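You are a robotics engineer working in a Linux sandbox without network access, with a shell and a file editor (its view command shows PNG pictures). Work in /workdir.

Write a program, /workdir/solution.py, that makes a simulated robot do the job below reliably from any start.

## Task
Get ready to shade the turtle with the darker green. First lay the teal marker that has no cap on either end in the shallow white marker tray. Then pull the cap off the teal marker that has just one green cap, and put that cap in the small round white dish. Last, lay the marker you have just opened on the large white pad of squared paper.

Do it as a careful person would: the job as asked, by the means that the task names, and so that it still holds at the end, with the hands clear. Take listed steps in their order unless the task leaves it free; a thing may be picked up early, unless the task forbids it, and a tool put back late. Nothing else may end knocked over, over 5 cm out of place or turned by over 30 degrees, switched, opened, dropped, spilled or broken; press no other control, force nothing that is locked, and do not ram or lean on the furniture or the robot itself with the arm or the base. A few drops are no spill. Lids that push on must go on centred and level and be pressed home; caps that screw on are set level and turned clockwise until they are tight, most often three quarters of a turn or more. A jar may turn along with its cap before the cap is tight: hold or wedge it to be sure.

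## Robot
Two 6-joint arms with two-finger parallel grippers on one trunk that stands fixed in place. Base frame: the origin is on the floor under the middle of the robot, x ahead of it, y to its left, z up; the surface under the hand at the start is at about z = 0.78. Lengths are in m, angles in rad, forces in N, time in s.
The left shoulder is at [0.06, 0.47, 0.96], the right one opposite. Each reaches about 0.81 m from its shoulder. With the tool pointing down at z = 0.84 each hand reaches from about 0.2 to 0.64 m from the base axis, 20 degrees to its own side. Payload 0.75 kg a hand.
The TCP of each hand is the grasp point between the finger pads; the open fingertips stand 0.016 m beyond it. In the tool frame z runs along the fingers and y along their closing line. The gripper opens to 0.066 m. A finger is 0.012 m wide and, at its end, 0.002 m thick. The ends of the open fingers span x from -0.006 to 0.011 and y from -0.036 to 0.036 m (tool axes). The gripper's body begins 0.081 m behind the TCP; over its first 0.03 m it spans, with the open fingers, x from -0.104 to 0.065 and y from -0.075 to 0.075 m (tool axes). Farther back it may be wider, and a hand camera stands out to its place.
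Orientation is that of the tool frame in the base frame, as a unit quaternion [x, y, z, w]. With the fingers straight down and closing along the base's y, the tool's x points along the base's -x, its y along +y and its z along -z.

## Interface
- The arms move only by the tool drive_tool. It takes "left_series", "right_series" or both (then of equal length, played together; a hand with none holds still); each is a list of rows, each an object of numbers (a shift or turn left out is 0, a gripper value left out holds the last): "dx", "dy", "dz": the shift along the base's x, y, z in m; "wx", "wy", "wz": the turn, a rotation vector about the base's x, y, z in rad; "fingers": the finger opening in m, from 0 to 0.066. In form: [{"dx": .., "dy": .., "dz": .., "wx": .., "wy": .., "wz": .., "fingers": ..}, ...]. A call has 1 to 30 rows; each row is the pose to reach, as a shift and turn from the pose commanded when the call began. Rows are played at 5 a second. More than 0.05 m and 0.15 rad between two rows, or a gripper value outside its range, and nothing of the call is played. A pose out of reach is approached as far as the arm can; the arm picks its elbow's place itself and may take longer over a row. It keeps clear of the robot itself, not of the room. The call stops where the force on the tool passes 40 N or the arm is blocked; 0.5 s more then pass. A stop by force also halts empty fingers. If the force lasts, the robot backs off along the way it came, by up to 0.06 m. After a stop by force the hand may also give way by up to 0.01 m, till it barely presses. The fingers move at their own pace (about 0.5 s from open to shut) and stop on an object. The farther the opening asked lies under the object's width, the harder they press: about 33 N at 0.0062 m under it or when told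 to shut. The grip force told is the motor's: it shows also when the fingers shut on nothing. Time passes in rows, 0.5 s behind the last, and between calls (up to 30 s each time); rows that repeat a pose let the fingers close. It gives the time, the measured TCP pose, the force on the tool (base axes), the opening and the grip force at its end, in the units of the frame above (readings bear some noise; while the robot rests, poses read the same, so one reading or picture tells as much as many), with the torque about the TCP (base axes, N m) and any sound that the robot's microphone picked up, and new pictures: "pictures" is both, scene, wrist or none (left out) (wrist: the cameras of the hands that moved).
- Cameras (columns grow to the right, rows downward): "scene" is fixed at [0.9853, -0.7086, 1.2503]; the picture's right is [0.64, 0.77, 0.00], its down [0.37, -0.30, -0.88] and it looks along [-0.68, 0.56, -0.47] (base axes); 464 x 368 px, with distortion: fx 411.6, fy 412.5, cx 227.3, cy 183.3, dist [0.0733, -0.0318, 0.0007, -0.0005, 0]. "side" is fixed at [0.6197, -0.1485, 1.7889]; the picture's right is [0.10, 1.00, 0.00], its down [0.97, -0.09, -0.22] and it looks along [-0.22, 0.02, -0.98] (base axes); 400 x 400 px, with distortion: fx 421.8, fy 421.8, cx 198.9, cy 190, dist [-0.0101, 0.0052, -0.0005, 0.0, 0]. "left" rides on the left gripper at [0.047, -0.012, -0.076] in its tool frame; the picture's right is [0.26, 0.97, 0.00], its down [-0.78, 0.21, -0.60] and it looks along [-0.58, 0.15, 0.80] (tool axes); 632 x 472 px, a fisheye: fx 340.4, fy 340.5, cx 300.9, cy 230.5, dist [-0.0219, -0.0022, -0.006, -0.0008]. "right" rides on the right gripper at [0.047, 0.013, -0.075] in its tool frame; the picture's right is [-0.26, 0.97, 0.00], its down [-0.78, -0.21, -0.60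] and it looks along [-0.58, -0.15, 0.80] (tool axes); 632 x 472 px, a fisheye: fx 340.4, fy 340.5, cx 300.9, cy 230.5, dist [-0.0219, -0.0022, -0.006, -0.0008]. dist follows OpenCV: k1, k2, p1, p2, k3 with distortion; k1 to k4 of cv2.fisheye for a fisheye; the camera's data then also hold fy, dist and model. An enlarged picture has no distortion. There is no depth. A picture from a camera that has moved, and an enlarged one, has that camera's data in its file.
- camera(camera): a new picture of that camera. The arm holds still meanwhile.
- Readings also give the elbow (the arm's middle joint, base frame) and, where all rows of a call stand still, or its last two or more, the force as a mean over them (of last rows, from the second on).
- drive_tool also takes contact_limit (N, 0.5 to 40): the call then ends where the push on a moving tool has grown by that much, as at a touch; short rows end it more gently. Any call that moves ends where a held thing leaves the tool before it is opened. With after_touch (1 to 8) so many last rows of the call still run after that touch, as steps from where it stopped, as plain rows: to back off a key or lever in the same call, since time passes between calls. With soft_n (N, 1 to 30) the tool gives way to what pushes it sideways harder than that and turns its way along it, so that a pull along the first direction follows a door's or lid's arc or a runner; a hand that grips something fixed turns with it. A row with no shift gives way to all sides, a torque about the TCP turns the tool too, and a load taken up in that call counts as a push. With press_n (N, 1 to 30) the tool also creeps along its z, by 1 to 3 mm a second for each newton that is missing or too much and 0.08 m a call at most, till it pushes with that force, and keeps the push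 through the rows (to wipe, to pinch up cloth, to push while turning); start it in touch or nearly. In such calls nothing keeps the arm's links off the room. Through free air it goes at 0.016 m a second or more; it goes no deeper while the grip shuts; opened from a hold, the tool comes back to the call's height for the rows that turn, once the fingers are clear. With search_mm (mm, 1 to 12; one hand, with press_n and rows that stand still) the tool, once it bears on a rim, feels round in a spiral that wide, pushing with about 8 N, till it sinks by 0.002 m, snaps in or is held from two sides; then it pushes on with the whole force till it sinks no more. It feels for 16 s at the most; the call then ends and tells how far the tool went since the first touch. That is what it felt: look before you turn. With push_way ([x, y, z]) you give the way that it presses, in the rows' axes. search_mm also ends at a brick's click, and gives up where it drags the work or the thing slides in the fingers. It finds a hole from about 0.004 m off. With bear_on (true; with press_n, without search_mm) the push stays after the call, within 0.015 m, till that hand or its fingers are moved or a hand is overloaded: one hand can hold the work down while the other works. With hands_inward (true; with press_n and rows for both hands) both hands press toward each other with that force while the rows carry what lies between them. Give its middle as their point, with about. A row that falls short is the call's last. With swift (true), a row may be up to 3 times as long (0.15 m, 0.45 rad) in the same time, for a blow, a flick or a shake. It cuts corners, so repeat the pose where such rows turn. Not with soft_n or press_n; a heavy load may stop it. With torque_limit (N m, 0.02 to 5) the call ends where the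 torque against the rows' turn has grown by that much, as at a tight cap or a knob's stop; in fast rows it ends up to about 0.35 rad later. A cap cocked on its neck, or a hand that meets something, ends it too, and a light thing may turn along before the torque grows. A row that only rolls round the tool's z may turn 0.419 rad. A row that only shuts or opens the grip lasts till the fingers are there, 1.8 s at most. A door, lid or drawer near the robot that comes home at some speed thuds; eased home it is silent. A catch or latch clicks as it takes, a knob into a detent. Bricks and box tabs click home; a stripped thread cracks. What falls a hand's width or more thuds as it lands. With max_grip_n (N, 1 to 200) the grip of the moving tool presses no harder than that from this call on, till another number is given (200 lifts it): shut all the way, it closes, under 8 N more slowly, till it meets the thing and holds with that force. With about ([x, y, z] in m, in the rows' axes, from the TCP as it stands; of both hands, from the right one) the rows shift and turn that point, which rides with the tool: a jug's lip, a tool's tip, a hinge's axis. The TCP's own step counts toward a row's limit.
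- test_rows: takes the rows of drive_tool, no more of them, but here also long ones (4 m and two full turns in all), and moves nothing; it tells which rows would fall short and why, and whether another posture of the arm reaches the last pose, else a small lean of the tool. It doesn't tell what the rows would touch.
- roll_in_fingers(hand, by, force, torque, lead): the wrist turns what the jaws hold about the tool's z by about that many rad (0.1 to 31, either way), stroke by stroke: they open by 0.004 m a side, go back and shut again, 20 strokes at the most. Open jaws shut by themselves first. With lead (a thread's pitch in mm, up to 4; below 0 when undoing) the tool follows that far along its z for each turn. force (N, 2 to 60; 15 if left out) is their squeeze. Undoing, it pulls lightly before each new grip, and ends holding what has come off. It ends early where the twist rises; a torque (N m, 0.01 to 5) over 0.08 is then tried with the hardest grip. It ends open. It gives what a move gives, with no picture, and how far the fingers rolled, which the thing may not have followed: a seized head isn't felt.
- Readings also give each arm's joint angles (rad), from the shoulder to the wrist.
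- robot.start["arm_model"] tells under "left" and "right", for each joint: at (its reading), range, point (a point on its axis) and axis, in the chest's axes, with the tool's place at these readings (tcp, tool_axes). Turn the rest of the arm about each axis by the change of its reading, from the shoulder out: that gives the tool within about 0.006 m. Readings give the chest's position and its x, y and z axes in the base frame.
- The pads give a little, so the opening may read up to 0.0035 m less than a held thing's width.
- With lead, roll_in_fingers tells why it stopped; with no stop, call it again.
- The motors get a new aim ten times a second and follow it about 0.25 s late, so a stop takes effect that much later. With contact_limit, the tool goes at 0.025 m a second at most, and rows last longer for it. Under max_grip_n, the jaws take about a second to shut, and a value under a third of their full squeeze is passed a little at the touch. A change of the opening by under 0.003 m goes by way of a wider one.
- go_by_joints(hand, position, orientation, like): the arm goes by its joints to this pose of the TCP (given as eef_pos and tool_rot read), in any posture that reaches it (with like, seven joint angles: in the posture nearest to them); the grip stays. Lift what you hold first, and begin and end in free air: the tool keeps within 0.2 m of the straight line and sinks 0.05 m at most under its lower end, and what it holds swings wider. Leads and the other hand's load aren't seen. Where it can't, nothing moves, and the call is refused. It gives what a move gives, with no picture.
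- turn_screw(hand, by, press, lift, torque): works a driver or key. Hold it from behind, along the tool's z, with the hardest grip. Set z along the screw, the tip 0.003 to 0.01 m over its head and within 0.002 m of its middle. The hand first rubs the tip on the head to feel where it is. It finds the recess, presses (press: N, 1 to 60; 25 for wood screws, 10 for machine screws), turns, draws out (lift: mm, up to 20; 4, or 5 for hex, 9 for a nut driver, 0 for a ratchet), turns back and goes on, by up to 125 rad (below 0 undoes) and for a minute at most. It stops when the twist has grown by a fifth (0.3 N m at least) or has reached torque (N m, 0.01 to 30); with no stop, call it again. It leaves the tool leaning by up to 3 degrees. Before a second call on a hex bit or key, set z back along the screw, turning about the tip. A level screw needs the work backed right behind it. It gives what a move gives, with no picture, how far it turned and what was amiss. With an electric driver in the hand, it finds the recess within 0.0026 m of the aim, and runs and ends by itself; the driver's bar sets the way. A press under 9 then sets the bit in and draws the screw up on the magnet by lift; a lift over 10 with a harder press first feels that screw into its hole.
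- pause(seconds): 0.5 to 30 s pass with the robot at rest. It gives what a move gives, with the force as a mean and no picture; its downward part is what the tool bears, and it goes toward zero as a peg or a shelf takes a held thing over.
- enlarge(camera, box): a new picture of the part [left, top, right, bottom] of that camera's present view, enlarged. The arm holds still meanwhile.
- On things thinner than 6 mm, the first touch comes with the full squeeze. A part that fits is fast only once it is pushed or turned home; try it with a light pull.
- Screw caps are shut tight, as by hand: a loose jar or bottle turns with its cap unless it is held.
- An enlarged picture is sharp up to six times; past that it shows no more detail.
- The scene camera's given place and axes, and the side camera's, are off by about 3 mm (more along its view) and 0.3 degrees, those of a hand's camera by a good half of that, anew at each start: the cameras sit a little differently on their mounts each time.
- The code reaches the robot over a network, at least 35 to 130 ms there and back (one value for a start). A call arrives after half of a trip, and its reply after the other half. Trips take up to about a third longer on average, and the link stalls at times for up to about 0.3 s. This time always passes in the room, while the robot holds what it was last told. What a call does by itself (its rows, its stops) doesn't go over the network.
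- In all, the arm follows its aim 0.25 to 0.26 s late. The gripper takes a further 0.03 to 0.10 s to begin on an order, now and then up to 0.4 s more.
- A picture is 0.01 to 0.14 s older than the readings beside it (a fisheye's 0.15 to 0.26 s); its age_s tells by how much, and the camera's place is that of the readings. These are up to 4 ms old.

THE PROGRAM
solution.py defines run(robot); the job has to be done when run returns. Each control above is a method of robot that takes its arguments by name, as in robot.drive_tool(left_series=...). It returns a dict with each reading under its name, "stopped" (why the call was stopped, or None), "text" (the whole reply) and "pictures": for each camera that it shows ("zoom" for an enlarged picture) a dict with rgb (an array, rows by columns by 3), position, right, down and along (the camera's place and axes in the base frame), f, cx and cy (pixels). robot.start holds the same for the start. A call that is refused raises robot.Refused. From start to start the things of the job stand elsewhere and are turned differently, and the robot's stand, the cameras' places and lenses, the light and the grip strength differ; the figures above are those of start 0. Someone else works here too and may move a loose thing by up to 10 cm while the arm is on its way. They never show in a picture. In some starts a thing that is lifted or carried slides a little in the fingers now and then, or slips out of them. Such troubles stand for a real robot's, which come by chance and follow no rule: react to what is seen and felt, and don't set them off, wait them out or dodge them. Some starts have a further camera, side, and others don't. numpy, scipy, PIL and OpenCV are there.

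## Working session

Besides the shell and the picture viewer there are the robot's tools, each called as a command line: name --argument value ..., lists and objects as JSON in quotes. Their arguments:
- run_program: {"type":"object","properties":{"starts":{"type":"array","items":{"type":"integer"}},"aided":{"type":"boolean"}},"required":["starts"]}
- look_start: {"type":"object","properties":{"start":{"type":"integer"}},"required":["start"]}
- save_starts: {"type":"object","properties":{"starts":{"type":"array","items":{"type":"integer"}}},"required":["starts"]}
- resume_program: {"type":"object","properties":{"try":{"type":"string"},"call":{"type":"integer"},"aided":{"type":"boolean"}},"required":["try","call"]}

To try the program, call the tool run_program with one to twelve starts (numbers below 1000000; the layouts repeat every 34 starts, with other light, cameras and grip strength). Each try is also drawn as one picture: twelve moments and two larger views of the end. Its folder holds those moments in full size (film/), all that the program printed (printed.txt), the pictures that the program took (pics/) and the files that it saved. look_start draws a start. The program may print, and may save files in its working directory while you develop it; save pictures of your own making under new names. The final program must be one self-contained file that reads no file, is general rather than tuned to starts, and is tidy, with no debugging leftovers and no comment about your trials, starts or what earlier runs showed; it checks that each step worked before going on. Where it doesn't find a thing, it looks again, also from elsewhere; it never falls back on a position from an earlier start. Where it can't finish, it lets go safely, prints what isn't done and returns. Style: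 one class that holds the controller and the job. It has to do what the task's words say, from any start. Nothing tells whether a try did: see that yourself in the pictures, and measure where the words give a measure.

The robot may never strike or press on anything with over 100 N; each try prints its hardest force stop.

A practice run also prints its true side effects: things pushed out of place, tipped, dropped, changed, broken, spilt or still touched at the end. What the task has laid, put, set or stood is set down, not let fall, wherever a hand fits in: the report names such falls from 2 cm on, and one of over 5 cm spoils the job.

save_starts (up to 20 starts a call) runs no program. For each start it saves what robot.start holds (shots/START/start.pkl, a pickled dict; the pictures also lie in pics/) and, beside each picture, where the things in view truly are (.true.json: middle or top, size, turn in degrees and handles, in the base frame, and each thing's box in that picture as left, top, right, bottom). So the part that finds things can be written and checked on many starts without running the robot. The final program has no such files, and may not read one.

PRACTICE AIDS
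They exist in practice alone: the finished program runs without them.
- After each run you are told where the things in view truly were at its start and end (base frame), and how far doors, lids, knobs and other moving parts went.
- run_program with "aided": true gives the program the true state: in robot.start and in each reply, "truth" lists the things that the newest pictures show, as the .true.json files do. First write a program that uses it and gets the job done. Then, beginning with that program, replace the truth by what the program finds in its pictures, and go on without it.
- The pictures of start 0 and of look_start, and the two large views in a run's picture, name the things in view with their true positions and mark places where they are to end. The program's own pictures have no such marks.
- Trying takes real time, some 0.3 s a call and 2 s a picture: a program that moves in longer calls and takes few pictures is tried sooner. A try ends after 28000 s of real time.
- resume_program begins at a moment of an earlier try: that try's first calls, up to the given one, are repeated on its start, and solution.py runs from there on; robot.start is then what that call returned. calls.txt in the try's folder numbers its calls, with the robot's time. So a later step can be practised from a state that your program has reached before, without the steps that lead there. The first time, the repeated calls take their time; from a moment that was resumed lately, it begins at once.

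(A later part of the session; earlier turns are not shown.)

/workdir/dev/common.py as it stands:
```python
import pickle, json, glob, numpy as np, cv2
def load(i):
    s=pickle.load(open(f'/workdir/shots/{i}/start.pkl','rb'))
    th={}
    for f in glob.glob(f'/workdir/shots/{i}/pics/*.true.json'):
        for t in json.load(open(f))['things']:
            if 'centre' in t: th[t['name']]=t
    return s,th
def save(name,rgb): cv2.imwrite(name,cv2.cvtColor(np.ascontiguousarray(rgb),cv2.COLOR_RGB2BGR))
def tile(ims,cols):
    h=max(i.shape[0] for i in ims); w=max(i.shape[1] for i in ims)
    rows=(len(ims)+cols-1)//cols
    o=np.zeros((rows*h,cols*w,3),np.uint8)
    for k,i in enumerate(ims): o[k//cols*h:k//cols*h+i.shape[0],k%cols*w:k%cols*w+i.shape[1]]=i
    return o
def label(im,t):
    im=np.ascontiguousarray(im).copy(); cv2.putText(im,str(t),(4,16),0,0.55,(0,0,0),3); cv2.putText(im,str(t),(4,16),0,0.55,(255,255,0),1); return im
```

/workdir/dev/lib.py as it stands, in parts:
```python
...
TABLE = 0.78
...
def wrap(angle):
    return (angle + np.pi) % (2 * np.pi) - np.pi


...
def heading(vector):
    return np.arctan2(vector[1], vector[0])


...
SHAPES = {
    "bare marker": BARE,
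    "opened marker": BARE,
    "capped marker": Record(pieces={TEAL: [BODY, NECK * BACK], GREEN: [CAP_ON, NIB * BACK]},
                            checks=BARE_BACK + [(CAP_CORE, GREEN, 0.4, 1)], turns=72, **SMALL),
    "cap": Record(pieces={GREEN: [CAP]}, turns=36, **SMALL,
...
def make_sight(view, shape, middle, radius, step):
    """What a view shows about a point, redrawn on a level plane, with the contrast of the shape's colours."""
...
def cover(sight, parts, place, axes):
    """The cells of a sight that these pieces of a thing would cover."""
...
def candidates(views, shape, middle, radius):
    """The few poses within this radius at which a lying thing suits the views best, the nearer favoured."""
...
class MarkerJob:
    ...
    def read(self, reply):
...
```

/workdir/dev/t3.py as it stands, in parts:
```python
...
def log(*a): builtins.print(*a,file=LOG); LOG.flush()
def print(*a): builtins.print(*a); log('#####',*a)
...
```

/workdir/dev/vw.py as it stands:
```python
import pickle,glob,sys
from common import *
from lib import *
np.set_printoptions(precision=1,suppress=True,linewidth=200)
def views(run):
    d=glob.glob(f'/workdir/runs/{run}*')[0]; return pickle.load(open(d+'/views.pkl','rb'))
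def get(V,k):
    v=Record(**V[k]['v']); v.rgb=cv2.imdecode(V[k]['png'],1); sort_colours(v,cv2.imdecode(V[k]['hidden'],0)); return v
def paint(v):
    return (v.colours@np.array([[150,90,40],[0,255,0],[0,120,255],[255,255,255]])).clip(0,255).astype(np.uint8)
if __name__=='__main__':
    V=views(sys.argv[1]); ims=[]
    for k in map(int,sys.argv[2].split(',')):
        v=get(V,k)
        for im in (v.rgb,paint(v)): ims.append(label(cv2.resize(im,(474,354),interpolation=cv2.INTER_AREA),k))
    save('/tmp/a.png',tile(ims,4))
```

```bash
cd /workdir/dev && cat > s4.py <<'EOF'
from vw import *
import re,lib
TN={'tray':'marker tray','pad':'grid paper pad'}
def shares(views,shape,t):
    S=[make_sight(v,shape,t.place,.035,shape.blur/10) for v in views]; o=[]
    for part,col,lo,hi in shape.checks:
        sh=np.sum([cv2.mean(s.colours,cover(s,[part],t.place,t.axes)) for s in S],axis=0); o.append(round(sh[col]/sh.sum(),2) if sh.sum()>.2 else None)
    return o
if __name__=='__main__':
  for d in sorted(glob.glob('/workdir/runs/010_*'))[int(sys.argv[1])::2]:
    run=d.split('/')[-1]; V=pickle.load(open(d+'/views.pkl','rb')); n={'tray':0,'pad':0}
    for name,ids in re.findall(r'identify (tray|pad) (\[[\d, ]+\]) 0.14',open(d+'/log.txt').read()):
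        n[name]+=1
        if n[name]>3: continue
        ids=eval(ids); vs=[get(V,k) for k in ids]; T=V[ids[-1]]['truth'][TN[name]]; sh=SHAPES[name]
        out=[]
        for f,_ in zip(candidates(vs,sh,np.r_[T['centre'][:2],TABLE+sh.rest],.14),range(3)):
            e=np.linalg.norm((f.place-T['centre'])[:2])*1000; dy=np.degrees(wrap(heading(f.axes[:,0])-np.radians(T['yaw'])))
            if not out or f.match>.4: out.append(f"{e:.0f}/{dy:.0f} m{f.match:.2f} s{f.seen:.2f} {[None if x is None else float(x) for x in shares(vs,sh,f)]}")
        print(run[9:],name,ids[0],' | '.join(out),flush=True)
EOF
(python3 s4.py 0 > /tmp/o0 & python3 s4.py 1 > /tmp/o1; wait); cat /tmp/o0 /tmp/o1 | sort -k2,2 -s
```

```text
10 pad 39 4/0 m0.84 s0.95 [0.15, 0.0] | 4/-180 m0.70 s0.95 [0.8, 0.0] | 4/0 m0.83 s0.95 [0.14, 0.0]
10 pad 41 4/0 m0.86 s0.93 [0.15, 0.0] | 26/-179 m0.49 s0.94 [None, None] | 39/0 m0.42 s0.94 [0.87, 0.0]
10 pad 44 4/0 m0.86 s1.00 [0.14, 0.0] | 4/-180 m0.70 s1.00 [0.49, 0.0]
12 pad 37 3/-1 m0.88 s0.96 [0.2, 0.0] | 3/-1 m0.89 s0.96 [0.2, 0.0] | 12/179 m0.55 s0.96 [0.92, 0.0]
12 pad 39 3/-1 m0.89 s0.94 [0.2, 0.0] | 19/179 m0.52 s0.93 [1.0, 0.0]
12 pad 42 3/-0 m0.90 s0.99 [0.19, 0.0] | 25/180 m0.49 s0.99 [1.0, 0.0]
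14 pad 37 4/-0 m0.84 s0.97 [0.16, 0.0] | 4/-1 m0.85 s0.97 [0.16, 0.0]
14 pad 39 5/-0 m0.84 s0.91 [0.2, 0.0] | 31/180 m0.46 s0.91 [1.0, 0.0]
14 pad 42 5/-0 m0.86 s1.00 [0.12, 0.0] | 5/179 m0.66 s1.00 [0.97, 0.0]
4 pad 69 8/-0 m0.82 s0.97 [0.11, 0.0] | 35/179 m0.46 s0.98 [1.0, 0.0]
4 pad 71 7/-1 m0.88 s0.91 [0.14, 0.0] | 35/179 m0.48 s0.94 [1.0, 0.0] | 8/-0 m0.88 s0.92 [0.15, 0.0]
4 pad 74 7/-1 m0.89 s0.99 [0.15, 0.0] | 8/179 m0.80 s1.00 [1.0, 0.0] | 7/-1 m0.89 s0.99 [0.15, 0.0]
6 pad 37 6/-1 m0.88 s0.98 [0.17, 0.0] | 3/179 m0.77 s0.99 [0.84, 0.0] | 6/-1 m0.89 s1.00 [0.17, 0.0]
6 pad 39 6/-1 m0.89 s0.95 [0.18, 0.0] | 20/180 m0.53 s0.95 [0.76, 0.0] | 7/-1 m0.89 s0.99 [0.18, 0.0]
6 pad 42 5/-0 m0.89 s1.00 [0.17, 0.0] | 23/180 m0.49 s1.00 [1.0, 0.0]
11 pad 39 3/1 m0.82 s0.96 [0.17, 0.0]
11 pad 41 3/1 m0.89 s0.92 [0.16, 0.0]
11 pad 43 3/1 m0.88 s0.91 [0.16, 0.0] | 30/-179 m0.46 s0.94 [0.33, 0.0]
5 pad 39 7/-0 m0.76 s0.86 [0.2, 0.0]
7 pad 39 4/-1 m0.68 s0.97 [0.18, 0.0] | 4/-1 m0.68 s0.97 [0.18, 0.0]
7 pad 41 4/-1 m0.74 s1.00 [0.17, 0.0]
7 pad 43 4/-1 m0.69 s0.98 [0.17, 0.0] | 68/-90 m0.40 s0.99 [1.0, 0.0] | 4/-1 m0.68 s0.98 [0.17, 0.0]
10 tray 13 4/0 m0.75 s0.98 [0.65, 0.62]
10 tray 15 3/0 m0.81 s0.93 [0.66, 0.6]
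10 tray 18 4/0 m0.85 s1.00 [0.63, 0.6] | 50/180 m0.43 s1.00 [0.0, 0.68]
12 tray 13 2/0 m0.82 s0.96 [0.63, 0.63] | 38/-180 m0.46 s0.77 [0.31, 0.47]
12 tray 15 2/0 m0.81 s0.79 [0.65, 0.62] | 41/1 m0.45 s0.60 [0.42, 0.42]
12 tray 18 1/0 m0.84 s1.00 [0.64, 0.64]
14 tray 13 2/0 m0.80 s0.98 [0.6, 0.65] | 39/-0 m0.43 s0.80 [0.37, 0.5]
14 tray 15 3/0 m0.81 s0.87 [0.62, 0.64] | 87/2 m0.45 s0.73 [0.27, 0.0]
14 tray 18 3/0 m0.85 s1.00 [0.62, 0.66] | 52/-180 m0.42 s1.00 [0.0, 0.71]
4 tray 13 7/0 m0.68 s0.96 [0.71, 0.85]
4 tray 15 7/0 m0.64 s0.97 [0.87, 0.81]
4 tray 17 8/-1 m0.65 s0.97 [0.88, 0.89]
6 tray 13 5/-0 m0.83 s1.00 [0.8, 0.81] | 46/180 m0.48 s0.97 [0.0, 0.33]
6 tray 15 5/-0 m0.86 s0.96 [0.8, 0.76] | 41/-1 m0.43 s0.97 [0.75, 0.2]
6 tray 18 6/-0 m0.88 s1.00 [0.8, 0.73] | 50/179 m0.45 s1.00 [0.0, 0.81]
8 tray 13 4/-1 m0.63 s0.96 [0.75, 0.84]
8 tray 15 4/0 m0.65 s0.98 [0.84, 0.81]
8 tray 17 4/-1 m0.65 s0.97 [0.82, 0.81]
11 tray 13 3/0 m0.74 s0.95 [0.73, 0.77]
11 tray 15 3/1 m0.74 s0.91 [0.75, 0.73]
11 tray 18 3/0 m0.78 s0.99 [0.83, 0.75] | 38/0 m0.48 s1.00 [0.75, 0.22]
13 tray 13 3/0 m0.62 s0.97 [0.67, 0.75]
13 tray 15 4/0 m0.61 s0.98 [0.77, 0.78]
13 tray 17 1/0 m0.62 s0.96 [0.73, 0.8] | 45/-180 m0.45 s0.99 [0.81, 0.72]
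2 tray 13 4/1 m0.61 s0.94 [0.58, 0.73]
2 tray 15 4/0 m0.59 s0.96 [0.74, 0.79]
2 tray 17 3/0 m0.59 s0.96 [0.68, 0.82]
5 tray 13 8/0 m0.80 s0.97 [0.62, 0.64] | 36/-180 m0.41 s0.91 [0.36, 0.5]
5 tray 15 8/0 m0.82 s0.84 [0.64, 0.61] | 56/179 m0.47 s0.63 [0.2, 0.4]
5 tray 18 8/0 m0.81 s1.00 [0.64, 0.66]
7 tray 13 3/-0 m0.80 s0.96 [0.67, 0.7]
7 tray 15 3/-0 m0.83 s0.91 [0.7, 0.66] | 46/-0 m0.41 s0.92 [0.36, 0.48]
7 tray 18 3/0 m0.86 s1.00 [0.69, 0.68]
9 tray 13 5/0 m0.68 s0.95 [0.74, 0.86]
9 tray 15 4/0 m0.69 s0.90 [0.74, 0.75]
9 tray 18 4/0 m0.73 s0.99 [0.83, 0.79] | 43/0 m0.44 s1.00 [0.76, 0.35]
```

```bash
cd /workdir/runs && grep "grip right" 010_start8/log.txt | cut -c20-160 | awk 'NR<=4 || NR%4==0' | head -18;  cd ../dev; python3 vw.py 010_start11 39,41 ; cp /tmp/a.png /tmp/b.png; python3 - <<'EOF'
from vw import *
ims=[]
for run,k in (('010_start11',39),('010_start8',131),('010_start8',135),('010_start2',14)):
    v=get(views(run),k)
    for im in (v.rgb,paint(v)): ims.append(label(cv2.resize(im,(420,314),interpolation=cv2.INTER_AREA),k))
save('/tmp/a.png',tile(ims,4))
EOF
```

```text
arker [12] OK m0.89 s0.61 shift [ 0.4 -0.1 -2.5] rot [-0.   1.3  0.8] pitch -1.3 ERR [-3.2 -1.2 -2.7] true yaw 0.0 tilt 90
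arker [13] OK m0.50 s0.62 shift [ 0.4  0.8 -0.8] rot [-0.   1.8  0.5] pitch -0.5 ERR [-2.9 -1.  -0.4] true yaw -90.0 tilt 92
arker [15] OK m0.57 s0.62 shift [-1.1 -0.  -0.6] rot [0.  0.5 1. ] pitch 0.1 ERR [-1.9 -0.6 -1.1] true yaw -91.0 tilt 91
arker [17] OK m0.67 s0.61 shift [-1.1 -0.  -0.1] rot [ 0.  -0.2  0.5] pitch 1.9 ERR [-1.7 -1.1 -0.9] true yaw -90.0 tilt 92
arker [31] OK m0.52 s0.62 shift [ 0.4  0.2 -1.7] rot [-0.   2.5  1. ] pitch -1.2 ERR [-3.2 -1.1 -1.2] true yaw -90.0 tilt 92
arker [41] OK m0.58 s0.63 shift [ 2.3  0.3 -1.1] rot [-0.   4.7  1.2] pitch -1.2 ERR [-5.1 -0.6  0.8] true yaw -91.0 tilt 94
arker [51] OK m0.68 s0.62 shift [ 1.9  0.3 -1.4] rot [-0.   4.1  1.1] pitch -0.3 ERR [-4.4 -0.8  0.4] true yaw -91.0 tilt 94
arker [63] OK m0.52 s0.64 shift [ 2.1  0.3 -3.2] rot [-0.   6.4  1.3] pitch -2.0 ERR [-5.4 -0.8  0. ] true yaw -91.0 tilt 94
arker [73] OK m0.58 s0.64 shift [ 2.9  0.4 -3.2] rot [-0.   6.3  1.2] pitch -0.3 ERR [-5.3 -0.7  2.2] true yaw -91.0 tilt 96
arker [83] OK m0.70 s0.62 shift [ 1.7  0.4 -3.9] rot [-0.   5.6  0.8] pitch 1.2 ERR [-4.  -0.8  1.2] true yaw -91.0 tilt 96
arker [95] OK m0.52 s0.64 shift [ 2.1  0.2 -3.7] rot [-0.   5.2  0.9] pitch -0.4 ERR [-4.5 -0.5  1.3] true yaw -91.0 tilt 94
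arker [105] OK m0.58 s0.64 shift [ 2.9  0.  -3.3] rot [-0.   5.6  1.1] pitch -1.4 ERR [-5.5 -0.7  3.5] true yaw -91.0 tilt 94
arker [115] OK m0.68 s0.63 shift [ 3.4 -0.5 -2.6] rot [-0.   7.3  1.5] pitch -0.5 ERR [-5.9  0.5  5.1] true yaw -91.0 tilt 96
arker [131] OK m0.49 s0.67 shift [ 2.9  0.1 -5.7] rot [-0.1  7.9  0.8] pitch 0.2 ERR [-5.1 -0.2  5. ] true yaw -91.0 tilt 95
```

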